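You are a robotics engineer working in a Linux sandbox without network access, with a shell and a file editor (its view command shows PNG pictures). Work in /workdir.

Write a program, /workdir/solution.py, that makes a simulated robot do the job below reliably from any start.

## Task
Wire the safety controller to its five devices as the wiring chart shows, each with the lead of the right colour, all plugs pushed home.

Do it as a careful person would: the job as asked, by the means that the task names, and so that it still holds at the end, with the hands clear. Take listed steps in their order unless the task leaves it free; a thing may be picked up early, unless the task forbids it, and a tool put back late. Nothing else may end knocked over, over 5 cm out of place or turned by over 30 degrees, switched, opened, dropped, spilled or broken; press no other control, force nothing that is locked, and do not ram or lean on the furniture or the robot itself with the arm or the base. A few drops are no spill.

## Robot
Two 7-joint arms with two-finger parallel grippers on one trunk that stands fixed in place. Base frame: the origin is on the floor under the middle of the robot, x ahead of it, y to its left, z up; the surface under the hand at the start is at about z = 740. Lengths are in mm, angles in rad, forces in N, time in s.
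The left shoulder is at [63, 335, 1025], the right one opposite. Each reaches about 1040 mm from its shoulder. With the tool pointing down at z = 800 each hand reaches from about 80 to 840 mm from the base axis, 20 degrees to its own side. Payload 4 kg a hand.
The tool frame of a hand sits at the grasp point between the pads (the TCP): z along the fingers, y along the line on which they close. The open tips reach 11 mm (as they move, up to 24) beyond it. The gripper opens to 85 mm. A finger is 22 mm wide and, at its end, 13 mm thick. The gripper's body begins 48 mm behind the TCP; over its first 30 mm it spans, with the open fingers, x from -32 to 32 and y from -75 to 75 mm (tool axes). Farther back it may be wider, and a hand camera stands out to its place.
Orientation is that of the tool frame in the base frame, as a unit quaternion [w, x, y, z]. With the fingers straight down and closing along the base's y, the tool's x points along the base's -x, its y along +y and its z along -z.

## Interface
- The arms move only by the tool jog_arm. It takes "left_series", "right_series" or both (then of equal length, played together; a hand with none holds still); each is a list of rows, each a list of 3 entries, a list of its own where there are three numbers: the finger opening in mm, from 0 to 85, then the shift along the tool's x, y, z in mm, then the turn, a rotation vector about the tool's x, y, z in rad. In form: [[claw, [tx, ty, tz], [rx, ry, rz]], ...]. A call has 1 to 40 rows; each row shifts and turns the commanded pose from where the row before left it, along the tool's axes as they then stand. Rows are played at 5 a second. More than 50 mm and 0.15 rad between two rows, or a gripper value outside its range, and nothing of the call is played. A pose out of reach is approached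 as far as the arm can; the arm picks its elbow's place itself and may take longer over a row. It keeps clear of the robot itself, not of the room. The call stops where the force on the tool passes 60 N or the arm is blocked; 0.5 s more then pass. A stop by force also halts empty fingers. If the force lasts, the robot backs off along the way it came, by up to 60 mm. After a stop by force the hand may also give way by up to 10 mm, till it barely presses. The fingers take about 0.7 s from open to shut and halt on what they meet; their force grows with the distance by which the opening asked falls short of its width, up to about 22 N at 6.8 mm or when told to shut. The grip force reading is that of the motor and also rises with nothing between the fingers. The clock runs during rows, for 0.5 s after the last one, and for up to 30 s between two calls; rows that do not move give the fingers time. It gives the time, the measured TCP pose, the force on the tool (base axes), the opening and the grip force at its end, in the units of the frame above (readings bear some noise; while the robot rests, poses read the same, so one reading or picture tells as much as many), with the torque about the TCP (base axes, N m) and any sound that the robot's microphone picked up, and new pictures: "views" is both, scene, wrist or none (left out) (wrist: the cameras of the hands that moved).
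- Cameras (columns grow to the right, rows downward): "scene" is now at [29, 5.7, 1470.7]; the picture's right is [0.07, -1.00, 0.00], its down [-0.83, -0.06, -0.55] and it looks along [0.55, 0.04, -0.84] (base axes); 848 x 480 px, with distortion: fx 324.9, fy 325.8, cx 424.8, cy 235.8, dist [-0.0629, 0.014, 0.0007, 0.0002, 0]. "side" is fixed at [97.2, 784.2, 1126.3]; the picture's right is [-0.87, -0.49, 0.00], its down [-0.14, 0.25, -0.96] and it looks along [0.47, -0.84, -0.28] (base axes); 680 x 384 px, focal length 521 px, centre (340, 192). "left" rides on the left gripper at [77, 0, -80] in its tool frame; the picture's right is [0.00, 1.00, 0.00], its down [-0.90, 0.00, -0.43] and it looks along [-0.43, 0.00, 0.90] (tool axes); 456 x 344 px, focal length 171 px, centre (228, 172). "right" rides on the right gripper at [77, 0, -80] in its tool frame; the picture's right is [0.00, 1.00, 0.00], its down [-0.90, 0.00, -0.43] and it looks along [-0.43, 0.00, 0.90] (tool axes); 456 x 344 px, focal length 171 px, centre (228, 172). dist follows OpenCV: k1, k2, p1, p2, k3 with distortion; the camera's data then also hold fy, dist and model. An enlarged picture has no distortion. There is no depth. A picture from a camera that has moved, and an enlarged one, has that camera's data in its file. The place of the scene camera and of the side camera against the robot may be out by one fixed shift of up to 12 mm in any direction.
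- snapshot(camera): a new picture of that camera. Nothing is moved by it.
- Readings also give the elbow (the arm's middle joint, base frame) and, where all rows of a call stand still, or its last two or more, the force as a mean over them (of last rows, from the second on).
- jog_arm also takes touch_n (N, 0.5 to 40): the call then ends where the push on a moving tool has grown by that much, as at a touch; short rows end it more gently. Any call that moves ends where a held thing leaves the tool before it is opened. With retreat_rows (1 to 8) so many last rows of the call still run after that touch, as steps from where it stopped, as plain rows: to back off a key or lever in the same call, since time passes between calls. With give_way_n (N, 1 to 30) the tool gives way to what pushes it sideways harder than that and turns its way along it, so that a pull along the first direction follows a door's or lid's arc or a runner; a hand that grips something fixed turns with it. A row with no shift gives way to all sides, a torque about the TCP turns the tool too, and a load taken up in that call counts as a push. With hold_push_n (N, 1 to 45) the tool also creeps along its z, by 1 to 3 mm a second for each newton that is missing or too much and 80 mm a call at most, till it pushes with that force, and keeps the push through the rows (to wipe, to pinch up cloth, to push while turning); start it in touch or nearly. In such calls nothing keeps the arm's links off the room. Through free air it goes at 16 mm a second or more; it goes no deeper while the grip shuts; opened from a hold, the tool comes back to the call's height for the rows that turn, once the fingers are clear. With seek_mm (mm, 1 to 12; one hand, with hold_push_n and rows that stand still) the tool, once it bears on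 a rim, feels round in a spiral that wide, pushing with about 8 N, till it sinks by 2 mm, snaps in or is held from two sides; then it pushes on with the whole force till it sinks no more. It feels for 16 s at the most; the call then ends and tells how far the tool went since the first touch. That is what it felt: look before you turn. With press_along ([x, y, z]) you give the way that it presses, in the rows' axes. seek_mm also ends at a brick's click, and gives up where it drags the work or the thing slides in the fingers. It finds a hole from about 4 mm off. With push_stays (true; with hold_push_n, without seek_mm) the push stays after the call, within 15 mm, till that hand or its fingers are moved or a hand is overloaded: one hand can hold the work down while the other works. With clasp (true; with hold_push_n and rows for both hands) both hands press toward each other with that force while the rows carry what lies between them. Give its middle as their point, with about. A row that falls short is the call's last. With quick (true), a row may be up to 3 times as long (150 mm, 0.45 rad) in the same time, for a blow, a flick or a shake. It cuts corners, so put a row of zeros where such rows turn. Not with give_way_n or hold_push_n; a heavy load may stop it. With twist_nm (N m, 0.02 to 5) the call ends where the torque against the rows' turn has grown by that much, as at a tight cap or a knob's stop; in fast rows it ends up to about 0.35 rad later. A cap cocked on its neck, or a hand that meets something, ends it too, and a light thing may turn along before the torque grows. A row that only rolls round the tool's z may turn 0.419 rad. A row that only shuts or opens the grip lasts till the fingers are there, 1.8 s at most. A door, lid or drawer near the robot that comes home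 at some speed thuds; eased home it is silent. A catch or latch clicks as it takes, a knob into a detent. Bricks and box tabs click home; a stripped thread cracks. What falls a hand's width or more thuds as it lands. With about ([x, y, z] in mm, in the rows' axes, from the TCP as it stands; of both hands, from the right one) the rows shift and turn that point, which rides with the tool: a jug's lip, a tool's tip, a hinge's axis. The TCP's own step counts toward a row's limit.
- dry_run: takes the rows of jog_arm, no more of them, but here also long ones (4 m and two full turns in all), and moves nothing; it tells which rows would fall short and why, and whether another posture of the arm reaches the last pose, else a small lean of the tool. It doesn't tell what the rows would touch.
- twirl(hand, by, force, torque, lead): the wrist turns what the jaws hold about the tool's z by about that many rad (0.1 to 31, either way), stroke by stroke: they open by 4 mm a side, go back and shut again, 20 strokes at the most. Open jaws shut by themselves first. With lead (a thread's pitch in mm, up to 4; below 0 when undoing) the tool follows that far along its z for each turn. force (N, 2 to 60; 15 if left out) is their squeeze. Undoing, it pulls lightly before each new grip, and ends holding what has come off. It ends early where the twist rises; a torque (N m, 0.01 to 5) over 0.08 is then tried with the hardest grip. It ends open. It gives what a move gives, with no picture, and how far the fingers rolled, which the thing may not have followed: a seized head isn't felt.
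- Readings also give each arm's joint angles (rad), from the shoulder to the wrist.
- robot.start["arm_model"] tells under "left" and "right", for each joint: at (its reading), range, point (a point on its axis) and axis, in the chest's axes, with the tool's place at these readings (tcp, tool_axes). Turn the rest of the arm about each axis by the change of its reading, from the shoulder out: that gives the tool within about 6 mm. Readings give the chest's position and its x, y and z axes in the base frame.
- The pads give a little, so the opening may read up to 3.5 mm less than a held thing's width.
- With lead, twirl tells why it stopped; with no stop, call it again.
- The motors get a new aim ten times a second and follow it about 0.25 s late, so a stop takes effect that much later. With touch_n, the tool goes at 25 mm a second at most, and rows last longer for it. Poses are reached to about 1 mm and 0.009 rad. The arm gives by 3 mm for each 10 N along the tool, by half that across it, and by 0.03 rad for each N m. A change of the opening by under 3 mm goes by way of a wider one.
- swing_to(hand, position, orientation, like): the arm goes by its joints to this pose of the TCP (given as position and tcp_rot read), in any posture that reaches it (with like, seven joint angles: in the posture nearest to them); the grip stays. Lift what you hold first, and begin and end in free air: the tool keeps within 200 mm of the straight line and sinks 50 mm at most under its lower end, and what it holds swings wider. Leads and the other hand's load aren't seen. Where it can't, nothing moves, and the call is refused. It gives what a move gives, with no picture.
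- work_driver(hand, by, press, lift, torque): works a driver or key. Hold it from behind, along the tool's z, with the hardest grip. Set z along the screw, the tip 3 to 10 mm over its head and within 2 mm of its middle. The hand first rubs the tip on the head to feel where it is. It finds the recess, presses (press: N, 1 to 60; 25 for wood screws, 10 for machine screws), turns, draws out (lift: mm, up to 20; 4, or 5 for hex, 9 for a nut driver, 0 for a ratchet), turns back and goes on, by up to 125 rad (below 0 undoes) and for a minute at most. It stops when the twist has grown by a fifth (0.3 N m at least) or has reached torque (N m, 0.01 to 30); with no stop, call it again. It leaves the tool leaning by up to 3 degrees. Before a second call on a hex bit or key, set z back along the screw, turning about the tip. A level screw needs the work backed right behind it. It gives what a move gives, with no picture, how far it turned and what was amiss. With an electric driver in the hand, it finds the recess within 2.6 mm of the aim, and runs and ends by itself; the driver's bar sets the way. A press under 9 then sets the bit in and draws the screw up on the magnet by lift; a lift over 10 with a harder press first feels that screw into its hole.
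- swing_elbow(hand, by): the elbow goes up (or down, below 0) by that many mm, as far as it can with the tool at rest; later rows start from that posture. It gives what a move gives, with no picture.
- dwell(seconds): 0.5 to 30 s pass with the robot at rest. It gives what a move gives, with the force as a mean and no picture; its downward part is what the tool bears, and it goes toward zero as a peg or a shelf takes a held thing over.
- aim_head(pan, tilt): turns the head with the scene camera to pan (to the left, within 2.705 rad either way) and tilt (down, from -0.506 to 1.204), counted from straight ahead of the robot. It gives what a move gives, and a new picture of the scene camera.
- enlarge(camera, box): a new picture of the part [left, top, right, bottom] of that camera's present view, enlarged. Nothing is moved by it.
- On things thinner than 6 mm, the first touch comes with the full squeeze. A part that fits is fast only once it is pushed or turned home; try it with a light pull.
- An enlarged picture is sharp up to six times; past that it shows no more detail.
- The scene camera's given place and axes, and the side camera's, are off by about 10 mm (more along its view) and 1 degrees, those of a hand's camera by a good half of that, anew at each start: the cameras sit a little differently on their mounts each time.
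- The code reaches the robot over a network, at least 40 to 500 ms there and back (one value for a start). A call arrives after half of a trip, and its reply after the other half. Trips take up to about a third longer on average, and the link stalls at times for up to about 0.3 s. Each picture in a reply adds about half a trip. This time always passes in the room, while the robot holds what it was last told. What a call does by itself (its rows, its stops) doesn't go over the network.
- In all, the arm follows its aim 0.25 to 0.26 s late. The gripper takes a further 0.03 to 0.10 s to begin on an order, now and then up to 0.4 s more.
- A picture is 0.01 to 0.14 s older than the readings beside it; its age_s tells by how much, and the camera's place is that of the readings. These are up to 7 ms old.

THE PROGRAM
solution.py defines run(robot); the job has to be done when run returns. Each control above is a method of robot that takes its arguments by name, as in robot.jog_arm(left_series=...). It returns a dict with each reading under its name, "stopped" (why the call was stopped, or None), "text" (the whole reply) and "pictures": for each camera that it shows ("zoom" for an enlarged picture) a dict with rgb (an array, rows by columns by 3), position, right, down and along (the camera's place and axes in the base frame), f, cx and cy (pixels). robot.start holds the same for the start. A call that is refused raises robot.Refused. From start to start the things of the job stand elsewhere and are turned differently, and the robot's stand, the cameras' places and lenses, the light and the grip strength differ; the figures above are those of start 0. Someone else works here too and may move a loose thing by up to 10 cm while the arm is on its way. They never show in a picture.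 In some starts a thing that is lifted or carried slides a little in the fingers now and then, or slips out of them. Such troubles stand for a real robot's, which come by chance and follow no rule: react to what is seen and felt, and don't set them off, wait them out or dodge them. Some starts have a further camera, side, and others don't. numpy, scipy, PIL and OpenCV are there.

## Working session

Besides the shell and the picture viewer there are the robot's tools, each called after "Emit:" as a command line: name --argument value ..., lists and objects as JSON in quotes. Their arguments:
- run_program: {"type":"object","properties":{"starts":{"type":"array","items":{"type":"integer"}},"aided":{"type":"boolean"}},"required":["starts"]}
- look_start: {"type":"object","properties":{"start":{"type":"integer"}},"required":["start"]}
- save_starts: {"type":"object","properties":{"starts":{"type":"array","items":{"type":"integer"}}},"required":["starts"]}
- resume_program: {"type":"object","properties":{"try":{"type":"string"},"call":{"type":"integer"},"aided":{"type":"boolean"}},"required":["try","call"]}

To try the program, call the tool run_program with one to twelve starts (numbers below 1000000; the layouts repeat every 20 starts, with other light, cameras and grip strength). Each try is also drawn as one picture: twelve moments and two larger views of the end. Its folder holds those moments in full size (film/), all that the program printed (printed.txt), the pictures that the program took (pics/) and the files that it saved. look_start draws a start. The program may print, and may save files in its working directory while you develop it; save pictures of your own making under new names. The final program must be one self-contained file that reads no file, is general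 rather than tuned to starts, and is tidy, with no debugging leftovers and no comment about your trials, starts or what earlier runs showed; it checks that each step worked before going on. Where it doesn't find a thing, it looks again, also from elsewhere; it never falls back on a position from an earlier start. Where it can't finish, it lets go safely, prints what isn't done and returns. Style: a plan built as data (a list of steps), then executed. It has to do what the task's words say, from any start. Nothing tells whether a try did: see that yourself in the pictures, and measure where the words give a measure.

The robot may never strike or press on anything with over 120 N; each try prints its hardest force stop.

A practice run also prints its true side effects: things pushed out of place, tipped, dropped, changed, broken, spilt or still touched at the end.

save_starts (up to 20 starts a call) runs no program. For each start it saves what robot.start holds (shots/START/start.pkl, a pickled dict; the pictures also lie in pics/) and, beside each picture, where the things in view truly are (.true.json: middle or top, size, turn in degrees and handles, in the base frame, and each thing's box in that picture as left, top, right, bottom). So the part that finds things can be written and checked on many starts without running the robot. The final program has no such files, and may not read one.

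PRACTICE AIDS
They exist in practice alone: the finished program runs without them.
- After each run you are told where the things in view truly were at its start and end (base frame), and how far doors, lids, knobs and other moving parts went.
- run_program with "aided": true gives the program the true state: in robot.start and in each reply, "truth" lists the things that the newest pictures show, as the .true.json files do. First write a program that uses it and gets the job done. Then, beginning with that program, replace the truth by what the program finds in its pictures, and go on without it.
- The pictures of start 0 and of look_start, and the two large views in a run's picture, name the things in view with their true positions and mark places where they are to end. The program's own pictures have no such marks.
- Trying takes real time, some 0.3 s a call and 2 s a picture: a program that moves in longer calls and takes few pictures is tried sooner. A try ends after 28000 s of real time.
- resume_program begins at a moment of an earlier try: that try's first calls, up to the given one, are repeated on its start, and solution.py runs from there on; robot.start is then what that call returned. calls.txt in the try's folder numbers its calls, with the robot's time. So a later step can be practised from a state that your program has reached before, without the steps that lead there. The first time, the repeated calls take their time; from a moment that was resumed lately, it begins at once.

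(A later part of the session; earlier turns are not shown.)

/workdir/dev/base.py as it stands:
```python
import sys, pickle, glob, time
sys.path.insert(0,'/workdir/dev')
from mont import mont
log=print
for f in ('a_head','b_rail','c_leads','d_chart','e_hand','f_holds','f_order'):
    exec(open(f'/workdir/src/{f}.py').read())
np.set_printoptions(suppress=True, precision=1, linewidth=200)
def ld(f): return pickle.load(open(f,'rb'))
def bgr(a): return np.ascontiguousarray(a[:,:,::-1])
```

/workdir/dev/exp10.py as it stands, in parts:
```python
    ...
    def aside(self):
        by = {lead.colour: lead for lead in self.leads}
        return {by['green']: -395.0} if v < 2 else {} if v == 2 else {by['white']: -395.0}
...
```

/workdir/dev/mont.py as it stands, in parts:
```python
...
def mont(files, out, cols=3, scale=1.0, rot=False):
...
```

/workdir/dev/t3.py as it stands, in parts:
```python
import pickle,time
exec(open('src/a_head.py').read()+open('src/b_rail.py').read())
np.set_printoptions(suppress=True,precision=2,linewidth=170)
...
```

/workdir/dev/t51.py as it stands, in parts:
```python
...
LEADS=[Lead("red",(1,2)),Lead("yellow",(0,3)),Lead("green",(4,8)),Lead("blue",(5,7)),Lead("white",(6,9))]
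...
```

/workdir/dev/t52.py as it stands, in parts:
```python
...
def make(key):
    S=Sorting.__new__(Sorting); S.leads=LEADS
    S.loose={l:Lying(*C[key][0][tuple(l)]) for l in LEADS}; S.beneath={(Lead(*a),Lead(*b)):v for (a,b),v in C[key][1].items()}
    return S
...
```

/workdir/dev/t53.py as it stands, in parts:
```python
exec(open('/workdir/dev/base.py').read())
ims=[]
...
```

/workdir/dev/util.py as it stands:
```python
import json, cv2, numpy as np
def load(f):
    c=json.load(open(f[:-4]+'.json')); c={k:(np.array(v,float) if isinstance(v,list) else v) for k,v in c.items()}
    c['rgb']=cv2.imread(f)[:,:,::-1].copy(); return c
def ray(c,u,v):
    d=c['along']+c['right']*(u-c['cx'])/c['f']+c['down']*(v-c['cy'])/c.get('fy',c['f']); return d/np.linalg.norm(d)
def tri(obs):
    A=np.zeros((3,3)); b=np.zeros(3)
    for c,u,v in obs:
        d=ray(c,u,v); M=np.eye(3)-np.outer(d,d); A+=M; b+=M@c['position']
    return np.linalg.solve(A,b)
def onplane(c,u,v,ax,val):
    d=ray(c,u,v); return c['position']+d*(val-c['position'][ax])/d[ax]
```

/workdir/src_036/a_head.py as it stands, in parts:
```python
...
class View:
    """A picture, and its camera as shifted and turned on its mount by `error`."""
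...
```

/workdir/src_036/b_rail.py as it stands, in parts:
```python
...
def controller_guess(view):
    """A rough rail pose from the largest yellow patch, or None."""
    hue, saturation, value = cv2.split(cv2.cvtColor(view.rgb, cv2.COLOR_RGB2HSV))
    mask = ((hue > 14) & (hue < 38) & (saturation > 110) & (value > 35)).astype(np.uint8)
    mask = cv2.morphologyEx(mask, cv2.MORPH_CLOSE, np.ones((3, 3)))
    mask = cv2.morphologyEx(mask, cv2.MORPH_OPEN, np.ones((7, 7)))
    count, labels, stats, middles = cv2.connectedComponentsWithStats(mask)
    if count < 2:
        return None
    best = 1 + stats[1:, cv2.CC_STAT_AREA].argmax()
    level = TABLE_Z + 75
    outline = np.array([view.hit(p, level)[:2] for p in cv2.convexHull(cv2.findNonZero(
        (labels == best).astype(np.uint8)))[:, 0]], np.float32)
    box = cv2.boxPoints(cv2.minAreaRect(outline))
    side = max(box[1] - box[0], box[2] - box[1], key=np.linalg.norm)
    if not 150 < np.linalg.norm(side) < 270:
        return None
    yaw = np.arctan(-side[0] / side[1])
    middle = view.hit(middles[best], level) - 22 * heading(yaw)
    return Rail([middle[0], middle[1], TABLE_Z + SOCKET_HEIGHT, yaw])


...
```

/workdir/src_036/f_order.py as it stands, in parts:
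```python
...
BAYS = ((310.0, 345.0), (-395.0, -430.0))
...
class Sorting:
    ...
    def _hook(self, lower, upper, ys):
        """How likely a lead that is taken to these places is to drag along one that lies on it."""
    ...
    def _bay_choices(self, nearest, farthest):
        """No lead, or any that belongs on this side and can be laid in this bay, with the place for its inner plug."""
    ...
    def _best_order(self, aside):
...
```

View /workdir/v/b.png

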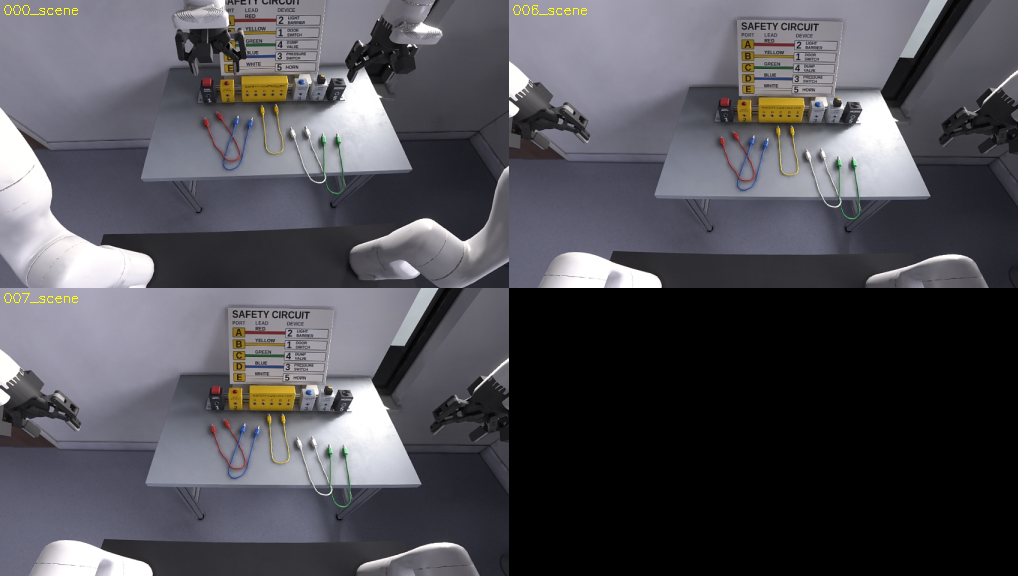

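```bash
cd /workdir && cat > dev/t55.py <<'E'
exec(open("/workdir/dev/t52.py").read().rsplit("if __name__",1)[0])
for lay in range(20):
    row=[]
    for r in runs:
        if int(r.split('start')[1])%20==lay:
            S=make((r,0))
            ch=[{**a,**b} for a,b in product(*(S._bay_choices(*bay) for bay in BAYS))]
            res=sorted((round(float(S._best_order(c)[0]),2),''.join(l.colour[0]+'%d'%S.loose[l].line[:,0].min() for l in c) or '-') for c in ch)
            row.append(f'{res[0][1]} (next {res[1][1]} +{res[1][0]-res[0][0]:.1f})' if len(res)>1 else res[0][1])
    print(lay,' | '.join(row[:5]))
E
python dev/t55.py; cat > dev/t56.py <<'E'
exec(open('/workdir/dev/base.py').read())
from util import load
src=open('src/b_rail.py').read().replace("    if not 150 < np.linalg.norm(side) < 270:","    SIDE.append(np.linalg.norm(side))\n    if not 150 < np.linalg.norm(side) < 270:")
SIDE=[]; exec(src)
fs=[f for p in ('027','028','030','032','036','037') for f in sorted(glob.glob(f'runs/{p}_start*/pics/00[5-9]_scene.png'))]
for f in fs: controller_guess(View(load(f)))
print(np.sort(SIDE).round()); print([(f,round(s)) for f,s in zip(fs,SIDE) if s>240])
E
python dev/t56.py
```

```text
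0 w-344 (next - +1.1) | w-344 (next - +1.2) | w-341 (next - +1.2)
1 w-326 (next r-338w-326 +1.4)
2 w-282 (next r-343w-282 +1.0)
3 w-275 (next r-282w-275 +1.0)
4 g-338 (next - +0.3) | g-337 (next - +0.3)
5 w-270 (next r-283w-270 +1.0)
6 w-344 (next g-344 +0.4) | w-342 (next - +0.8) | w-343 (next - +0.8) | w-344 (next - +0.8) | w-344 (next g-344 +0.4)
7 - (next g-342 +0.7) | - (next g-342 +0.6)
8 w-305 (next r-333w-305 +1.0)
9 w-343 (next r-315w-343 +1.0)
10 w-344 (next r-294w-344 +0.1) | w-344 (next r-294w-344 +0.2)
11 r-342w-344 (next w-344 +0.6) | r-342w-344 (next w-344 +0.5)
12 w-344 (next r-267w-344 +1.0) | w-344 (next r-267w-344 +1.0) | w-342 (next r-267w-342 +1.0)
13 w-268 (next r-344w-268 +1.0) | w-268 (next r-344w-268 +1.0)
14 w-319 (next r-293w-319 +1.0) | w-320 (next r-293w-320 +1.0)
15 w-344 (next r-295w-344 +0.1) | w-343 (next r-295w-343 +0.1) | w-343 (next r-294w-343 +0.1) | w-344 (next r-296w-344 +0.1) | w-343 (next r-294w-343 +0.1)
16 w-304 (next r-274w-304 +0.5) | w-299 (next r-274w-299 +0.5)
17 w-344 (next r-273w-344 +1.0)
18 w-285 (next r-269w-285 +1.0) | w-285 (next r-269w-285 +1.0)
19 w-264 (next r-323w-264 +0.4)
[191. 192. 192. 193. 193. 194. 195. 195. 196. 196. 196. 196. 196. 197. 197. 198. 199. 199. 199. 199. 199. 199. 200. 200. 200. 200. 200. 201. 201. 201. 202. 202. 202. 202. 203. 203. 204. 204. 204.
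 204. 204. 204. 205. 205. 205. 205. 205. 205. 206. 206. 206. 206. 207. 207. 207. 208. 209. 209. 209. 209. 211. 212. 217. 226. 309.]
[('runs/037_start266/pics/006_scene.png', 309)]
```

```bash
cd /workdir && cat > dev/t57.py <<'E'
exec(open("/workdir/dev/t52.py").read().rsplit("if __name__",1)[0])
for lay in range(20):
    row=[]
    for r in runs:
        if int(r.split('start')[1])%20==lay:
            S=make((r,0)); t=''
            for lead,y in S.aside().items():
                own=S.loose[lead].line; own=own[own[:,0]<-325]
                t+=lead.colour[0]+':'
                for o in LEADS:
                    if o is lead: continue
                    h=S._hook(lead,o,[y])
                    if h: t+=f' hook {o.colour[0]} {h:.1f}'
                    ol=S.loose[o].line; ol=ol[ol[:,0]<-325]
                    if len(own) and len(ol) and cdist(own,ol).min()<40: t+=f' edge {o.colour[0]} {cdist(own,ol).min():.0f}'
            row.append(t)
    print(lay,' | '.join(row))
E
python dev/t57.py; python - <<'E'
exec(open('/workdir/dev/base.py').read())
from util import load
v=View(load('/workdir/runs/037_start266/pics/006_scene.png'))
hue, saturation, value = cv2.split(cv2.cvtColor(v.rgb, cv2.COLOR_RGB2HSV))
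mask = ((hue > 14) & (hue < 38) & (saturation > 110) & (value > 35)).astype(np.uint8)
m2 = cv2.morphologyEx(mask, cv2.MORPH_CLOSE, np.ones((3, 3)))
m3 = cv2.morphologyEx(m2, cv2.MORPH_OPEN, np.ones((7, 7)))
c=lambda a: cv2.resize(a[130:250,340:600],None,fx=2,fy=2,interpolation=cv2.INTER_NEAREST)
g=lambda m: np.dstack([m*255]*3)
mont([c(bgr(v.rgb)),c(g(mask)),c(g(m2)),c(g(m3))],'/workdir/v/b.png',2)
E
```

```text
0 w: hook g 0.2 | w: hook g 0.2 | w: hook g 0.2
1 w:
2 w:
3 w:
4 g: hook w 0.1 | g: hook w 0.1
5 w:
6 w: hook g 1.2 edge g 1 | w: edge g 3 | w: edge g 2 | w: edge g 3 | w: hook g 1.1 edge g 2 | w: edge g 2 | w: edge g 3 | w: hook g 1.2 edge g 2 | w: edge g 3 | w: edge g 2 | w: edge g 4 | w: edge g 3
7  | 
8 w:
9 w:
10 w: | w:
11 r:w: | r:w:
12 w: | w: | w:
13 w: | w:
14 w: | w:
15 w: | w: | w: | w: | w:
16 w: hook y 0.8 | w: hook y 0.8
17 w:
18 w: | w:
19 w:
```

View /workdir/v/b.png

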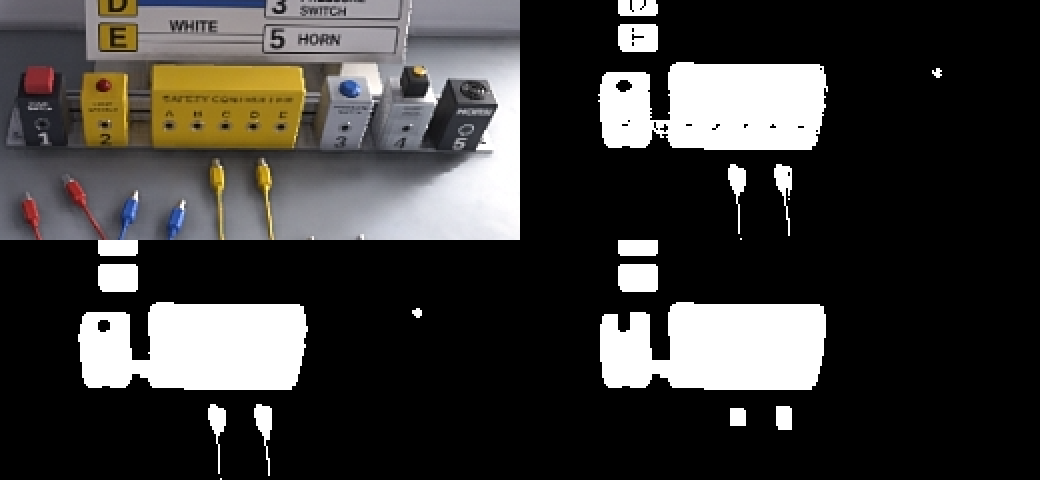

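```bash
cd /workdir && ls && cat build.sh && wc -l src/*.py && grep -n "def controller_guess" -A45 src/b_rail.py
```

```text
__pycache__
build.sh
dev
m206.png
pics
runs
shots
solution.py
solution_032.py
src
src_015
src_020
src_021
src_022
src_024
src_027
src_028
src_030
src_032
src_036
start0
v
#!/bin/bash
# dev build: ./build.sh ; final build: ./build.sh final
cd /workdir
if [ "$1" = final ]; then cat src/*.py | grep -v '# DEV$' > solution.py
else cat src/a_head.py dev/devlog.py src/[b-z]_*.py > solution.py; fi
python -m py_compile solution.py
  128 src/a_head.py
  140 src/b_rail.py
  221 src/c_leads.py
   72 src/d_chart.py
  152 src/e_hand.py
  183 src/f_holds.py
  150 src/f_order.py
  452 src/g_job.py
 1498 total
41:def controller_guess(view):
42-    """A rough rail pose from the largest yellow patch, or None."""
43-    hue, saturation, value = cv2.split(cv2.cvtColor(view.rgb, cv2.COLOR_RGB2HSV))
44-    mask = ((hue > 14) & (hue < 38) & (saturation > 110) & (value > 35)).astype(np.uint8)
45-    mask = cv2.morphologyEx(mask, cv2.MORPH_CLOSE, np.ones((3, 3)))
46-    mask = cv2.morphologyEx(mask, cv2.MORPH_OPEN, np.ones((7, 7)))
47-    count, labels, stats, middles = cv2.connectedComponentsWithStats(mask)
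48-    if count < 2:
49-        return None
50-    best = 1 + stats[1:, cv2.CC_STAT_AREA].argmax()
51-    level = TABLE_Z + 75
52-    outline = np.array([view.hit(p, level)[:2] for p in cv2.convexHull(cv2.findNonZero(
53-        (labels == best).astype(np.uint8)))[:, 0]], np.float32)
54-    box = cv2.boxPoints(cv2.minAreaRect(outline))
55-    side = max(box[1] - box[0], box[2] - box[1], key=np.linalg.norm)
56-    if not 150 < np.linalg.norm(side) < 270:
57-        return None
58-    yaw = np.arctan(-side[0] / side[1])
59-    middle = view.hit(middles[best], level) - 22 * heading(yaw)
60-    return Rail([middle[0], middle[1], TABLE_Z + SOCKET_HEIGHT, yaw])
61-
62-
63-def socket_row_shift(view, rail, reach=60):
64-    """How far (x, y, z) the whole row of sockets is seen from where it was expected."""
65-    best = []
66-    width = 2 * reach * FACE_SCALE + 1
67-    starts = ((SOCKET_Y[1] - SOCKET_Y[1:-1]) * FACE_SCALE).astype(int)
68-    middle, half = (SOCKET_Y[1] + SOCKET_Y[-2]) / 2, (SOCKET_Y[1] - SOCKET_Y[-2]) / 2
69-    for depth in range(-54, 55, 6):
70-        moved = Rail([*rail.point(depth, 0.0, 0.0), rail.yaw])
71-        score = np.clip(pattern_match(view, moved, HOLE, middle, 0, half + reach, reach), 0, 1) ** 3
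72-        score = cv2.GaussianBlur(cv2.dilate(score, np.ones((11, 11))), (0, 0), 3)
73-        total, shift = summit(sum(score[:, s:s + width] for s in starts))
74-        best.append((total, depth, *shift))
75-    return np.array(max(best)[1:])
76-
77-
78-def sockets_seen(view, rail, reach):
79-    """{socket: pixel} for the empty sockets found within reach of their expected place."""
80-    found = {}
81-    for k, y in enumerate(SOCKET_Y):
82-        if view.shows(rail.socket(k), 12):
83-            pattern, least = (RING, 0.72) if k in DARK_FACES else (HOLE, 0.82)
84-            score, offset = summit(pattern_match(view, rail, pattern, y, 0.0, reach, reach))
85-            if score > least:
86-                found[k] = view.project(rail.point(0.0, y + offset[0], offset[1]))
```

```bash
cd /workdir && cat src/f_order.py && cat dev/t56.py dev/t57.py dev/t55.py
```

```text
# ---------------------------------------------------------------- in which order

# Where a plug is to go: into a socket or, with none, onto the table; and whether it is its lead's left plug.
Goal = namedtuple("Goal", "socket y leftmost")
# A loose lead: its plugs' places from the left, points all along it, and its cable as followed from each plug.
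Lying = namedtuple("Lying", "plugs line halves")

# A plug that is carried farther than this from its fellow tows it along.
SPAN = 305.0
PLUG_SPACING = 60.0
# Beyond the ends of the rail there is room for one lead each: the limits for its inner plug.
BAYS = ((310.0, 345.0), (-395.0, -430.0))
BAY_X = -120.0


def places_from_left(plugs):
    return np.array(sorted((plug.place for plug in plugs), key=lambda place: -place[1])).reshape(-1, 2)


def lying(ground, plugs):
    places = places_from_left(plugs)
    halves = [ground.trace(plug, CABLE_LENGTH / 2 + 15) for plug in plugs]
    return Lying(places, np.concatenate([places, *halves]), halves)


def socket_goals(lead, plugs):
    """The left plug goes left and the right one right, so that the lead stays untwisted; the longer way comes first."""
    goals = [Goal(socket, SOCKET_Y[socket], bool(socket == min(lead.sockets))) for socket in sorted(lead.sockets)]
    return goals[::-1] if plugs[:, 1].sum() > SOCKET_Y[list(lead.sockets)].sum() else goals


def bay_goals(inner):
    """The outer plug goes first."""
    return [Goal(None, inner + np.sign(inner) * PLUG_SPACING, bool(inner > 0)), Goal(None, inner, bool(inner < 0))]


def towed(y, carried_to):
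    return np.clip(y, carried_to - SPAN, carried_to + SPAN)


def towing_goal(plugs, goal, finished):
    """How far beyond its goal a plug has to be carried to tow its fellow out from beneath the finished leads."""
    way = 1 if goal.leftmost else -1
    own, fellow = way * plugs[::way, 1]
    spans = [np.sort(way * SOCKET_Y[list(lead.sockets)]) for lead in finished]
    edges = [high for low, high in spans if low - 30 < towed(fellow, way * goal.y) < high + 30]
    if edges and own > max(edges) - 20 and max(edges) + 40 + SPAN < way * goal.y + 125:
        return way * (max(edges) + 40 + SPAN)
    return None


def depth_within(outline, place):
    """How far a place lies inside a closed outline; below zero it lies outside."""
    return cv2.pointPolygonTest(outline.astype(np.float32), tuple(map(float, place)), True)


def finished_shape(lead):
    """Roughly where a lead hangs once both its plugs are in."""
    a, b = SOCKET_Y[list(lead.sockets)]
    bulge = 4 / 3 * np.sqrt(max(205 ** 2 - (a - b) ** 2 / 4, 0.0))
    t = np.linspace(0, 1, 60)
    loop = np.column_stack([SEATED_AT - NOSE_TIP - 3 * bulge * t * (1 - t), a + (b - a) * t * t * (3 - 2 * t)])
    return np.concatenate([[(50, a)], loop, [(50, b)]])


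def cover(first, later, plugs):
    """How badly a finished lead gets in the way of a later one whose plugs lie so."""
    harm, goals = 0.0, socket_goals(later, plugs)
    for goal in goals if len(plugs) else ():
        x, y = plugs[0 if goal.leftmost else -1]
        depth = depth_within(finished_shape(first), (x, y if goal is goals[0] else towed(y, goals[0].y)))
        winds_round = not min(first.sockets) < goal.socket < max(first.sockets)
        harm += max(np.exp(-(depth / 28) ** 2), (depth > 0) * (0.6 + 0.4 * winds_round))
    return harm


class Sorting:
    """Chooses the leads to set aside and the order of wiring, so that no plug has to come from beneath a cable."""

    def __init__(self, leads, loose, ground):
        self.leads, self.loose = leads, loose
        firmness = {pair: self._beneath(ground, *pair) for pair in permutations(leads, 2)}
        # Of two woven leads, the one that is on top near the plugs slides out of the other.
        self.beneath = {pair: firm * (0.3 if firmness[pair[::-1]] > firm else 1.0) for pair, firm in firmness.items()}

    def _beneath(self, ground, lower, upper):
        """From 0 to 1, how firmly one lead lies beneath another: loops that cross far from the plugs slide apart."""
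        on_top = cv2.dilate(ground.cable[upper.colour], disc(9 if upper.colour == "white" else 1))
        others, firmness = ground.foreign(upper.colour), 0.0
        for half in self.loose[lower].halves if len(self.loose[upper].plugs) else ():
            points = np.concatenate([np.linspace(a, b, 5, endpoint=False) for a, b in zip(half, half[1:])])
            hidden = (ground.at(on_top, points) > 0.6) & (ground.at(others, points) < 0.3)
            crossings = points[np.convolve(hidden, np.ones(5), "same") >= 3]
            from_plugs = sum(cdist(crossings, self.loose[lead].plugs).min(1) for lead in (lower, upper))
            firmness = np.interp(from_plugs, (190, 380), (1.0, 0.2)).max(initial=firmness)
        return firmness

    def _hook(self, lower, upper, ys):
        """How likely a lead that is taken to these places is to drag along one that lies on it."""
        if not self.beneath[lower, upper]:
            return 0.0
        own, other = self.loose[lower], self.loose[upper]
        loop = cv2.convexHull(own.line.astype(np.float32))
        swept = [own.plugs[:, 1].mean(), *ys]
        crosses = min(swept) - 30 < other.plugs[:, 1].mean() < max(swept) + 30
        caught = max(depth_within(loop, place) for place in other.plugs) > 0
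        return self.beneath[lower, upper] * (2.5 if crosses or caught else 0.8)

    def _bay_choices(self, nearest, farthest):
        """No lead, or any that belongs on this side and can be laid in this bay, with the place for its inner plug."""
        yield {}
        way = np.sign(nearest)
        for lead, own in self.loose.items():
            others = [other for other in self.loose.values() if other is not own]
            plugs = np.concatenate([other.plugs[:, 1] for other in others])
            lines = np.concatenate([other.line[:, 1] for other in others])
            past_plugs, past_cables = (way * plugs).max(initial=0) + 60, (way * lines).max(initial=0) + 45
            inner = max(past_plugs, min(past_cables, way * farthest), way * nearest)
            if len(own.plugs) < 2 or way * SOCKET_Y[list(lead.sockets)].sum() < 0 or inner > way * farthest:
                continue
            fellow = own.plugs[-1 if way > 0 else 0, 1]
            landing = towed(fellow, way * (inner + PLUG_SPACING))
            in_the_way = abs(landing - fellow) > 20 and (way * (plugs - landing) > -30) & (way * (plugs - landing) < 45)
            if 30 < inner - way * fellow < SPAN + 90 and not np.any(in_the_way):
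                yield {lead: way * inner}

    def _best_order(self, aside):
        def plugs(lead):
            if lead in aside:
                return np.array(sorted(((BAY_X, goal.y) for goal in bay_goals(aside[lead])), reverse=True))
            return self.loose[lead].plugs

        harms = {(first, later): cover(first, later, plugs(later)) for first, later in permutations(self.leads, 2)}
        for first, later in harms:
            if first not in aside and later not in aside:
                harms[first, later] += self._hook(first, later, SOCKET_Y[list(first.sockets)])
        moving = sum(1.0 + sum(self._hook(lead, other, [y]) for other in self.leads if other is not lead)
                     for lead, y in aside.items())
        return min((moving + sum(harms[pair] for pair in combinations(order, 2)), order)
                   for order in permutations(self.leads))

    def order(self):
        return self._best_order({})[1]

    def aside(self):
        """{lead: the place of its inner plug} for the leads that had better be laid in the bays."""
        choices = [{**left, **right} for left, right in product(*(self._bay_choices(*bay) for bay in BAYS))]
        return min(choices, key=lambda aside: self._best_order(aside)[0])
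exec(open('/workdir/dev/base.py').read())
from util import load
src=open('src/b_rail.py').read().replace("    if not 150 < np.linalg.norm(side) < 270:","    SIDE.append(np.linalg.norm(side))\n    if not 150 < np.linalg.norm(side) < 270:")
SIDE=[]; exec(src)
fs=[f for p in ('027','028','030','032','036','037') for f in sorted(glob.glob(f'runs/{p}_start*/pics/00[5-9]_scene.png'))]
for f in fs: controller_guess(View(load(f)))
print(np.sort(SIDE).round()); print([(f,round(s)) for f,s in zip(fs,SIDE) if s>240])
exec(open("/workdir/dev/t52.py").read().rsplit("if __name__",1)[0])
for lay in range(20):
    row=[]
    for r in runs:
        if int(r.split('start')[1])%20==lay:
            S=make((r,0)); t=''
            for lead,y in S.aside().items():
                own=S.loose[lead].line; own=own[own[:,0]<-325]
                t+=lead.colour[0]+':'
                for o in LEADS:
                    if o is lead: continue
                    h=S._hook(lead,o,[y])
                    if h: t+=f' hook {o.colour[0]} {h:.1f}'
                    ol=S.loose[o].line; ol=ol[ol[:,0]<-325]
                    if len(own) and len(ol) and cdist(own,ol).min()<40: t+=f' edge {o.colour[0]} {cdist(own,ol).min():.0f}'
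            row.append(t)
    print(lay,' | '.join(row))
exec(open("/workdir/dev/t52.py").read().rsplit("if __name__",1)[0])
for lay in range(20):
    row=[]
    for r in runs:
        if int(r.split('start')[1])%20==lay:
            S=make((r,0))
            ch=[{**a,**b} for a,b in product(*(S._bay_choices(*bay) for bay in BAYS))]
            res=sorted((round(float(S._best_order(c)[0]),2),''.join(l.colour[0]+'%d'%S.loose[l].line[:,0].min() for l in c) or '-') for c in ch)
            row.append(f'{res[0][1]} (next {res[1][1]} +{res[1][0]-res[0][0]:.1f})' if len(res)>1 else res[0][1])
    print(lay,' | '.join(row[:5]))
```

```bash
cd /workdir && cat src/a_head.py src/b_rail.py src/c_leads.py
```

```text
"""Wire the safety controller to its five devices as the wiring chart shows.

Lengths are in mm, angles in rad, forces in N. The rail frame has its origin in
the mouth of the middle port, x into the sockets, y to the left and z up.
"""
from collections import namedtuple
from contextlib import suppress
from itertools import combinations, permutations, product

import cv2
import numpy as np
from scipy.ndimage import map_coordinates, median_filter
from scipy.optimize import least_squares, linear_sum_assignment
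from scipy.spatial.distance import cdist
from scipy.spatial.transform import Rotation

# The rail: where its ten sockets sit along it, from the left.
SOCKET_Y = np.array([235.0, 155, 72, 36, 0, -36, -72, -155, -235, -315])
PORTS = (2, 3, 4, 5, 6)
DEVICES = (0, 1, 7, 8, 9)
DARK_FACES = (0, 9)
TABLE_Z = 740.0
SOCKET_HEIGHT = 50.0

# A plug, along its axis from its middle.
PLUG_HALF = 8.0
NOSE_TIP = 28.0
GRIP_AT = -4.0
SEATED_AT = -15.5

UP = np.array([0.0, 0.0, 1.0])
FINGERS_DOWN = np.diag([-1.0, 1.0, -1.0])
SIDES = {"left": 1, "right": -1}


class Trouble(Exception):
    """A step did not work out."""


class NotFound(Trouble):
    """A thing was looked for everywhere."""


class Slipped(Trouble):
    """A thing that was well held left the fingers."""


def turn(vector):
    return Rotation.from_rotvec(vector).as_matrix()


def turn_between(a, b):
    return Rotation.from_matrix(a.T @ b).as_rotvec()


def heading(yaw):
    return np.array([np.cos(yaw), np.sin(yaw), 0.0])


def wrapped(angle):
    return (angle + np.pi) % (2 * np.pi) - np.pi


def tool_axes(yaw, pitch):
    """The tool pointing down and tipped forward by pitch, facing along yaw."""
    return turn([0, 0, yaw]) @ turn([0, -pitch, 0]) @ FINGERS_DOWN


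class Rail:
    """The pose of the rail that carries the controller and the devices."""

    def __init__(self, pose):
        self.pose = np.array(pose, float)
        self.origin, self.yaw = self.pose[:3], self.pose[3]
        self.axes = turn([0, 0, self.yaw])
        self.table = self.origin[2] - SOCKET_HEIGHT

    def point(self, x, y, z):
        return self.origin + np.stack(np.broadcast_arrays(x, y, z), -1) @ self.axes.T

    def local(self, points):
        return (points - self.origin) @ self.axes

    def socket(self, k):
        return self.point(0.0, SOCKET_Y[k], 0.0)

    def corners(self, xs, ys, zs):
        return self.point(*np.array(list(product(xs, ys, zs)), float).T)


class View:
    """A picture, and its camera as shifted and turned on its mount by `error`."""

    def __init__(self, picture, error=np.zeros(6)):
        axes = np.column_stack([picture[k] for k in ("right", "down", "along")])
        self.picture, self.rgb = picture, picture["rgb"]
        self.position = np.asarray(picture["position"]) + axes @ error[:3]
        self.axes = axes @ turn(error[3:])
        self.f = np.array([picture["f"], picture.get("fy", picture["f"])])
        self.centre = np.array([picture["cx"], picture["cy"]])
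        self.k1, self.k2 = picture.get("dist", (0.0, 0.0))[:2]
        self.size = np.array(self.rgb.shape[1::-1])

    def _bulge(self, xy):
        r2 = np.minimum((xy ** 2).sum(-1, keepdims=True), 4.0)
        return 1 + self.k1 * r2 + self.k2 * r2 ** 2

    def project(self, points):
        d = (points - self.position) @ self.axes
        xy = d[..., :2] / np.maximum(d[..., 2:], 1.0)
        return xy * self._bulge(xy) * self.f + self.centre

    def hit(self, pixel, z):
        """Where the ray through a pixel meets the level z."""
        xy = seen = (np.asarray(pixel) - self.centre) / self.f
        for _ in range(5):
            xy = seen / self._bulge(xy)
        ray = self.axes @ np.append(xy, 1.0)
        return self.position + ray * (z - self.position[2]) / ray[2]

    def shows(self, points, margin=0):
        uv = self.project(points)
        return ((uv > margin) & (uv < self.size - margin)).all(-1)

    def sample(self, grid):
        """The colours at a two-dimensional grid of points."""
        uv = (self.project(grid) - 0.5).astype(np.float32)
        return cv2.remap(self.rgb, uv[..., 0], uv[..., 1], cv2.INTER_LINEAR, borderMode=cv2.BORDER_REPLICATE)


# ---------------------------------------------------------------- the rail and the cameras

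FACE_SCALE = 3
CAMERAS = ("scene", "left", "right")
MOUNT_SPREAD = np.array([[10, 10, 15, 0.02, 0.02, 0.02]] + [[6, 6, 12, 0.01, 0.01, 0.01]] * 2)


def round_pattern(radius, bright):
    steps = np.arange(-radius * FACE_SCALE, radius * FACE_SCALE + 1) / FACE_SCALE
    pattern = bright(np.hypot(*np.meshgrid(steps, steps))).astype(np.float32)
    return cv2.GaussianBlur(pattern, (0, 0), 0.6 * FACE_SCALE, borderType=cv2.BORDER_REPLICATE)


HOLE = round_pattern(7, lambda r: r > 4.7)
RING = round_pattern(12, lambda r: (r > 7.2) & (r < 9.7))


def face_picture(view, rail, y, z, half_width, half_height, scale=FACE_SCALE):
    """A grey picture of the devices' front around (y, z), as seen square on."""
    ys = y - np.arange(-half_width * scale, half_width * scale + 1) / scale
    zs = z - np.arange(-half_height * scale, half_height * scale + 1) / scale
    return view.sample(rail.point(0.0, *np.meshgrid(ys, zs)))[..., :2].mean(-1).astype(np.float32)


def pattern_match(view, rail, pattern, y, z, half_width, half_height):
    radius = len(pattern) // 2 // FACE_SCALE
    picture = face_picture(view, rail, y, z, half_width + radius, half_height + radius)
    return cv2.matchTemplate(picture, pattern, cv2.TM_CCOEFF_NORMED)


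def summit(score):
    """The best score, and its (y, z) from the middle of the map."""
    i, j = np.add(np.unravel_index(score[1:-1, 1:-1].argmax(), np.subtract(score.shape, 2)), 1)
    fine = [np.clip((a - c) / min(2 * (a - 2 * b + c), -1e-6), -0.5, 0.5)
            for a, b, c in (score[i, j - 1:j + 2], score[i - 1:i + 2, j])]
    return score[i, j], ((np.array(score.shape[::-1]) - 1) / 2 - [j, i] - fine) / FACE_SCALE


def controller_guess(view):
    """A rough rail pose from the largest yellow patch, or None."""
    hue, saturation, value = cv2.split(cv2.cvtColor(view.rgb, cv2.COLOR_RGB2HSV))
    mask = ((hue > 14) & (hue < 38) & (saturation > 110) & (value > 35)).astype(np.uint8)
    mask = cv2.morphologyEx(mask, cv2.MORPH_CLOSE, np.ones((3, 3)))
    mask = cv2.morphologyEx(mask, cv2.MORPH_OPEN, np.ones((7, 7)))
    count, labels, stats, middles = cv2.connectedComponentsWithStats(mask)
    if count < 2:
        return None
    best = 1 + stats[1:, cv2.CC_STAT_AREA].argmax()
    level = TABLE_Z + 75
    outline = np.array([view.hit(p, level)[:2] for p in cv2.convexHull(cv2.findNonZero(
        (labels == best).astype(np.uint8)))[:, 0]], np.float32)
    box = cv2.boxPoints(cv2.minAreaRect(outline))
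    side = max(box[1] - box[0], box[2] - box[1], key=np.linalg.norm)
    if not 150 < np.linalg.norm(side) < 270:
        return None
    yaw = np.arctan(-side[0] / side[1])
    middle = view.hit(middles[best], level) - 22 * heading(yaw)
    return Rail([middle[0], middle[1], TABLE_Z + SOCKET_HEIGHT, yaw])


def socket_row_shift(view, rail, reach=60):
    """How far (x, y, z) the whole row of sockets is seen from where it was expected."""
    best = []
    width = 2 * reach * FACE_SCALE + 1
    starts = ((SOCKET_Y[1] - SOCKET_Y[1:-1]) * FACE_SCALE).astype(int)
    middle, half = (SOCKET_Y[1] + SOCKET_Y[-2]) / 2, (SOCKET_Y[1] - SOCKET_Y[-2]) / 2
    for depth in range(-54, 55, 6):
        moved = Rail([*rail.point(depth, 0.0, 0.0), rail.yaw])
        score = np.clip(pattern_match(view, moved, HOLE, middle, 0, half + reach, reach), 0, 1) ** 3
        score = cv2.GaussianBlur(cv2.dilate(score, np.ones((11, 11))), (0, 0), 3)
        total, shift = summit(sum(score[:, s:s + width] for s in starts))
        best.append((total, depth, *shift))
    return np.array(max(best)[1:])


def sockets_seen(view, rail, reach):
    """{socket: pixel} for the empty sockets found within reach of their expected place."""
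    found = {}
    for k, y in enumerate(SOCKET_Y):
        if view.shows(rail.socket(k), 12):
            pattern, least = (RING, 0.72) if k in DARK_FACES else (HOLE, 0.82)
            score, offset = summit(pattern_match(view, rail, pattern, y, 0.0, reach, reach))
            if score > least:
                found[k] = view.project(rail.point(0.0, y + offset[0], offset[1]))
    return found


class Survey:
    """Fits the rail's pose and the cameras' mounting errors to the sockets seen in many pictures."""

    def __init__(self, rail):
        self.rail = rail
        self.errors = np.zeros((len(CAMERAS), 6))
        self.shots = []
        self.misfit = 0.0

    def view(self, camera, picture):
        return View(picture, self.errors[CAMERAS.index(camera)])

    def sightings(self, camera):
        return [len(found) for name, _, found in self.shots if name == camera]

    def add(self, camera, picture):
        view, rail = self.view(camera, picture), self.rail
        if not self.sightings(camera):
            rail = Rail([*rail.point(*socket_row_shift(view, rail)), rail.yaw])
        found = sockets_seen(view, rail, 9)
        if len(found) >= (2 if self.sightings(camera) else 7):
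            self.shots.append((camera, picture, found))
            self._fit()

    def polish(self):
        self.shots = [(camera, picture, sockets_seen(self.view(camera, picture), self.rail, 3))
                      for camera, picture, _ in self.shots]
        self.shots = [shot for shot in self.shots if shot[2]]
        self._fit()

    def _misses(self, x):
        rail, errors = Rail(x[:4]), x[4:].reshape(-1, 6)
        misses = []
        for camera, picture, found in self.shots:
            view = View(picture, errors[CAMERAS.index(camera)])
            points = rail.point(0.0, SOCKET_Y[list(found)], 0.0)
            mm = np.linalg.norm(points - view.position, axis=1, keepdims=True) / view.f
            misses.append(((view.project(points) - list(found.values())) * mm).ravel()
                          / (0.6 if camera == "scene" else 0.3))
        return np.concatenate(misses)

    def _fit(self):
        def cost(x):
            height = (x[2] - TABLE_Z - SOCKET_HEIGHT) / 1.0
            return np.concatenate([self._misses(x), x[4:] / MOUNT_SPREAD.ravel(), [height]])

        scale = np.concatenate([[1, 1, 1, 0.005], MOUNT_SPREAD.ravel() / 5])
        x = least_squares(cost, np.concatenate([self.rail.pose, self.errors.ravel()]), loss="soft_l1",
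                          x_scale=scale, ftol=1e-5, max_nfev=40).x
        self.rail, self.errors = Rail(x[:4]), x[4:].reshape(-1, 6)
        self.misfit = np.median(np.abs(self._misses(x)))


# ---------------------------------------------------------------- the leads

# Hue, its leeway and the least strength of each colour, in log colour against the table's grey.
HUES = {"red": (-0.45, 0.42, 0.4), "yellow": (0.40, 0.42, 0.45), "green": (1.85, 0.55, 0.17), "blue": (3.21, 0.5, 0.33)}
COLOURS = (*HUES, "white")
LYING = PLUG_HALF - SOCKET_HEIGHT
CABLE_LENGTH = 440.0
CABLE_STEP = 5.0

# Points on a plug's outline: along, across, outward normal, half the height of the edge there, weight.
OUTLINE = np.array(
    [(s, side * 8.0, 0, side, 5.5, 1.0) for side in (-1, 1) for s in np.arange(-14.5, 9, 2.5)]
    + [(-17.5, side * 6.0, -0.9, side * 0.44, 5.0, 1.5) for side in (-1, 1)]
    + [(11.0, side * 6.5, 0.8, side * 0.6, 5.0, 1.0) for side in (-1, 1)]
    + [(12.0, t, 1, 0, 5.0, 0.7) for t in (-3, 0, 3)]
    + [(s, side * (9.0 + 0.2 * s), -0.2, side * 0.98, 1.0, 1.0) for side in (-1, 1) for s in (-21.5, -24, -26.5)]
    + [(s, side * 2.6, 0, side, 0.5, 0.7) for side in (-1, 1) for s in range(-31, -44, -3)])
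NOSE = np.array([(s, side * 4.0, 0, side, 1.0, 1.0) for side in (-1, 1) for s in (20, 23, 26)]
                + [(NOSE_TIP, t, 1, 0, 3.0, 1.0) for t in (-2, 0, 2)])
INSIDE = np.array([(s, t) for s in range(-14, 10, 3) for t in (-5, 0, 5)], float)

Plug = namedtuple("Plug", "colour place yaw score")


def disc(size):
    return cv2.getStructuringElement(cv2.MORPH_ELLIPSE, (size, size))


def blurred(picture, sigma):
    return cv2.GaussianBlur(picture, (0, 0), sigma)


def placed(shape, place, yaw):
    """The points of a flat shape, turned by yaw and moved to place; both may be arrays."""
    c, s = np.cos(yaw)[..., None], np.sin(yaw)[..., None]
    return np.asarray(place)[..., None, :] + np.stack(
        [c * shape[..., 0] - s * shape[..., 1], s * shape[..., 0] + c * shape[..., 1]], -1)


def slopes(picture):
    """The gradient, levelled off at one."""
    slope = np.array(np.gradient(blurred(picture, 0.7)))
    return slope / np.hypot(np.hypot(*slope), 1.0)


def log_colour(rgb):
    """Brightness and the two axes of colour, on a log scale."""
    r, g, b = np.moveaxis(np.log(rgb + np.float32(6)), -1, 0)
    return (r + g + b) / 3, np.stack([(r - b) / 2 ** 0.5, (2 * g - r - b) / 6 ** 0.5], -1)


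def standing_out(light, size):
    """How much brighter than their surroundings things under that size are; near the top of the scale less is asked."""
    ridge = cv2.morphologyEx(light, cv2.MORPH_TOPHAT, disc(size))
    return ridge / (0.8 * (np.log(261.0) - light + ridge)).clip(0.04, 0.15)


def colour_shares(tint):
    """For each of the four strong colours, a map from 0 to 1 of where it is."""
    strength, hue = np.hypot(tint[..., 0], tint[..., 1]), np.arctan2(tint[..., 1], tint[..., 0])
    return {name: np.clip(strength / least - 0.5, 0, 1) * (np.abs(wrapped(hue - middle)) < leeway)
            for name, (middle, leeway, least) in HUES.items()}


class Ground:
    """A plan view of one level of the rail frame, one pixel to the mm, and the leads in it."""

    def __init__(self, views, rail, xs, ys, level=LYING):
        self.corner = np.array([xs[0], ys[0]], float)
        self.eye = rail.local(views[0].position) - [0, 0, level]
        x, y = np.meshgrid(np.arange(*xs), np.arange(*ys), indexing="ij")
        grid = rail.point(x, y, level)
        rgb, self.seen = views[0].sample(grid).astype(np.float32), views[0].shows(grid, 1)
        for view in views[1:]:
            more, shown = view.sample(grid).astype(np.float32), view.shows(grid, 1)
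            both, new = shown & self.seen, shown & ~self.seen
            rgb[new] = more[new] * np.median((rgb[both] + 1) / (more[both] + 1), axis=0)
            self.seen |= shown
        light, tint = log_colour(blurred(rgb, 0.6))
        tint -= np.median(tint[self.seen & (x < -20)][::7], axis=0)
        self.share = {name: share * self.seen for name, share in colour_shares(tint).items()}
        self.coloured = np.max(list(self.share.values()), axis=0)
        plain = self.seen & (cv2.dilate(self.coloured, disc(3)) < 0.5)
        pale = light / 0.12 + tint[..., 0] / 0.05
        around = median_filter(pale[1::3, 1::3], footprint=np.indices((21, 21)).prod(0) % 2, mode="mirror")
        pale = np.maximum(pale - cv2.resize(around, pale.shape[::-1]), (rgb.min(-1) - 215) / 20).clip(0, 1) * plain
        self.cable = {**self.share, "white": pale * (standing_out(light, 9) - 0.2).clip(0, 1)}
        self.share["white"] = pale * standing_out(light, 27).clip(0, 1)
        self.relief = slopes(light / 0.03)
        self.rgb = rgb  # DEV

    def at(self, picture, points):
        index = np.moveaxis(points - self.corner, -1, 0)
        return map_coordinates(picture, index, order=1, mode="constant", output=np.float32)

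    def foreign(self, colour):
        """Where the leads of the other colours are."""
        return np.max([there for name, there in self.cable.items() if name != colour], axis=0)

    def stroke(self, points, width):
        """A mask of the line through the points."""
        pixels = (points - self.corner)[:, ::-1].round().astype(np.int32)
        return cv2.polylines(np.zeros(self.seen.shape, np.uint8), [pixels], False, 1, width) > 0

    def _slope(self, colour):
        return self.relief if colour == "white" else slopes(self.share[colour] / 0.08)

    def _edges(self, outline, slope, hidden, poses):
        """How well the picture's slopes point into an outline, and how far each of its points is hidden."""
        place, yaw = poses[..., :2], poses[..., 2]
        normals = placed(outline[:, 2:4], np.zeros(2), yaw)
        slant = (place - self.eye[:2])[..., None, :] / self.eye[2]
        points = placed(outline[:, :2], place, yaw)
        points += normals * (np.abs((normals * slant).sum(-1)) * outline[:, 4])[..., None]
        return (-self.at(slope[0], points) * normals[..., 0] - self.at(slope[1], points) * normals[..., 1],
                self.at(hidden, points))

    def plugs(self, colour, near=None, reach=0.0):
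        """The likely plugs of a colour, best first."""
        slope, foreign = self._slope(colour), self.foreign(colour)
        hidden = cv2.dilate(foreign, disc(3))
        filled = np.maximum(self.share[colour], 0.7 * cv2.dilate(foreign, disc(5)))
        own = self.share[colour]
        own_cable = blurred(self.cable[colour], 1.0)
        cable = np.maximum(own_cable, 0.5 * foreign)

        def credit(place, yaw):
            """One, if a cable leaves the tail, none runs on from the front, and no colour lends its edge to white."""
            behind = self.at(cable, self._follow(cable, place, yaw, -NOSE_TIP, 50.0)[1:])
            ahead = self.at(own_cable, self._follow(own_cable, place, yaw, 12.0, 35.0)[1:])
            lent = self.at(hidden, placed(OUTLINE, place, yaw)).mean() * (colour == "white")
            return min(1.0, 0.4 + np.sort(behind)[:6].mean()) * (1 - 0.4 * np.sort(ahead)[2]) * (1 - 1.3 * lent)

        def score(poses):
            body, covered = self._edges(OUTLINE, slope, hidden, poses)
            body = np.average(np.maximum(body, 1.4 * covered - 1), -1, OUTLINE[:, 5])
            nose = np.abs(self._edges(NOSE, self.relief, hidden, poses)[0]).mean(-1)
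            inside = placed(INSIDE, poses[..., :2], poses[..., 2])
            return (0.8 * body + 0.2 * nose) * np.minimum(self.at(filled, inside).mean(-1),
                                                          2 * self.at(own, inside).mean(-1))

        blobs = blurred(filled, 3.5) + 0.3 * blurred(own, 3.5)
        peaks = np.argwhere((blobs > 0.9) & (blobs >= cv2.dilate(blobs, np.ones((9, 9)))))
        seeds = []
        for seed in peaks[np.argsort(-blobs[tuple(peaks.T)])] + self.corner:
            if ((seed[0] < -15 if near is None else np.linalg.norm(seed - near) < reach)
                    and all(np.linalg.norm(seed - other) > 10 for other in seeds)):
                seeds.append(seed)
        found = []
        for seed in seeds[:14]:
            yaws = np.arange(-np.pi, np.pi, np.pi / 18)
            places = placed(np.array(list(product((-6.0, -2, 2, 6, 10, 14), (-7, -4, -1.3, 1.3, 4, 7)))), seed, yaws)
            poses = np.dstack([places, np.broadcast_to(yaws[:, None], places.shape[:2])]).reshape(-1, 3)
            scores = score(poses)
            forward = np.cos(poses[:, 2] - poses[scores.argmax(), 2])
            for way in (forward > 0, forward < 0):
                pose = poses[way][scores[way].argmax()]
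                for step in (2.0, 1.0, 1.0, 0.5, 0.25):
                    tries = pose + step * np.array(list(product((-1, 0, 1), repeat=3))) * [1, 1, 0.04]
                    fits = score(tries)
                    pose = tries[fits.argmax()]
                if fits.max() > 0.3:
                    found.append(Plug(colour, pose[:2], wrapped(pose[2]), fits.max() * credit(pose[:2], pose[2])))
        kept = []
        for plug in sorted(found, key=lambda plug: -plug.score):
            body = placed(INSIDE, plug.place, plug.yaw)
            if all(cdist(body, placed(INSIDE, other.place, other.yaw)).min() > 3 for other in kept):
                kept.append(plug)
        return kept

    def _white_ends(self):
        """Rough places of the white plugs, going only by where a long stretch of their cable ends in the open."""
        _, labels, stats, _ = cv2.connectedComponentsWithStats((self.cable["white"] > 0.5).astype(np.uint8))
        long = ((np.hypot(stats[:, 2], stats[:, 3]) > 70)[labels] & (labels > 0)).astype(np.float32)
        outward = -np.array(np.gradient(np.log(blurred(long, 8.0) + 1e-3)))
        tips, taken = np.hypot(*outward) * long, np.maximum(long, cv2.dilate(self.coloured, disc(5)))
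        for i, j in np.argwhere((tips > 0.07) & (tips >= cv2.dilate(tips, disc(31)))):
            yaw = np.arctan2(outward[1, i, j], outward[0, i, j])
            place = self.corner + (i, j) + 20 * heading(yaw)[:2]
            if -320 < place[0] < -25 and self.at(taken, placed(INSIDE, place, yaw)).mean() < 0.1:
                yield Plug("white", place, yaw, self.at(np.hypot(*self.relief), placed(OUTLINE, place, yaw)).mean())

    def rough_plugs(self, colour):
        """The likely plugs of a colour, best first, with those whose outline is lost in glare."""
        plugs = self.plugs(colour)
        kept = [plug for plug in plugs if plug.score > 0.55]
        ends = sorted(self._white_ends(), key=lambda plug: -plug.score) if colour == "white" else []
        for more, apart in ((ends, 45), (plugs[len(kept):], 22)):
            for plug in more:
                if all(np.linalg.norm(plug.place - other.place) > apart for other in kept):
                    kept.append(plug)
        return kept

    def plug_in_socket(self, colour, socket):
        """How far a plug of this colour stands out from its home in the socket; None if there is none."""
        out = np.arange(-5.0, 16.0, 0.5)
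        poses = np.column_stack(np.broadcast_arrays(SEATED_AT - out, SOCKET_Y[socket], 0.0))
        fits = np.average(self._edges(OUTLINE, self._slope(colour), self.coloured, poses)[0], -1, OUTLINE[:, 5])
        return out[fits.argmax()] if fits.max() > 0.3 else None

    def _follow(self, cable, place, yaw, start, length):
        """The likeliest course of a cable that leads away from a plug, from `start` along its axis on."""
        paths = (place + start * heading(yaw)[:2])[None, None]
        yaws, scores = np.array([yaw + np.pi * (start < 0)]), np.zeros(1)
        bends = np.linspace(-0.3, 0.3, 9)
        for _ in range(int(length / CABLE_STEP)):
            yaws = yaws[:, None] + bends
            ends = paths[:, -1:] + CABLE_STEP * np.stack([np.cos(yaws), np.sin(yaws)], -1)
            scores = scores[:, None] + self.at(cable, ends) - 4 * bends ** 2
            best = np.unravel_index(np.argsort(-scores, axis=None)[:150], scores.shape)
            paths, yaws, scores = np.concatenate([paths[best[0]], ends[best][:, None]], 1), yaws[best], scores[best]
        return paths[0]

    def trace(self, plug, length):
        """Points along the cable, from the plug's tail on, as far as it can be followed."""
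        cable = np.maximum(blurred(self.cable[plug.colour], 1.0), 0.5 * self.foreign(plug.colour))
        path = self._follow(cable, plug.place, plug.yaw, -NOSE_TIP, length)
        lost = np.convolve(self.at(cable, path) < 0.25, np.ones(3), "valid") >= 3
        return path[:max(lost.argmax(), 6)] if lost.any() else path
```

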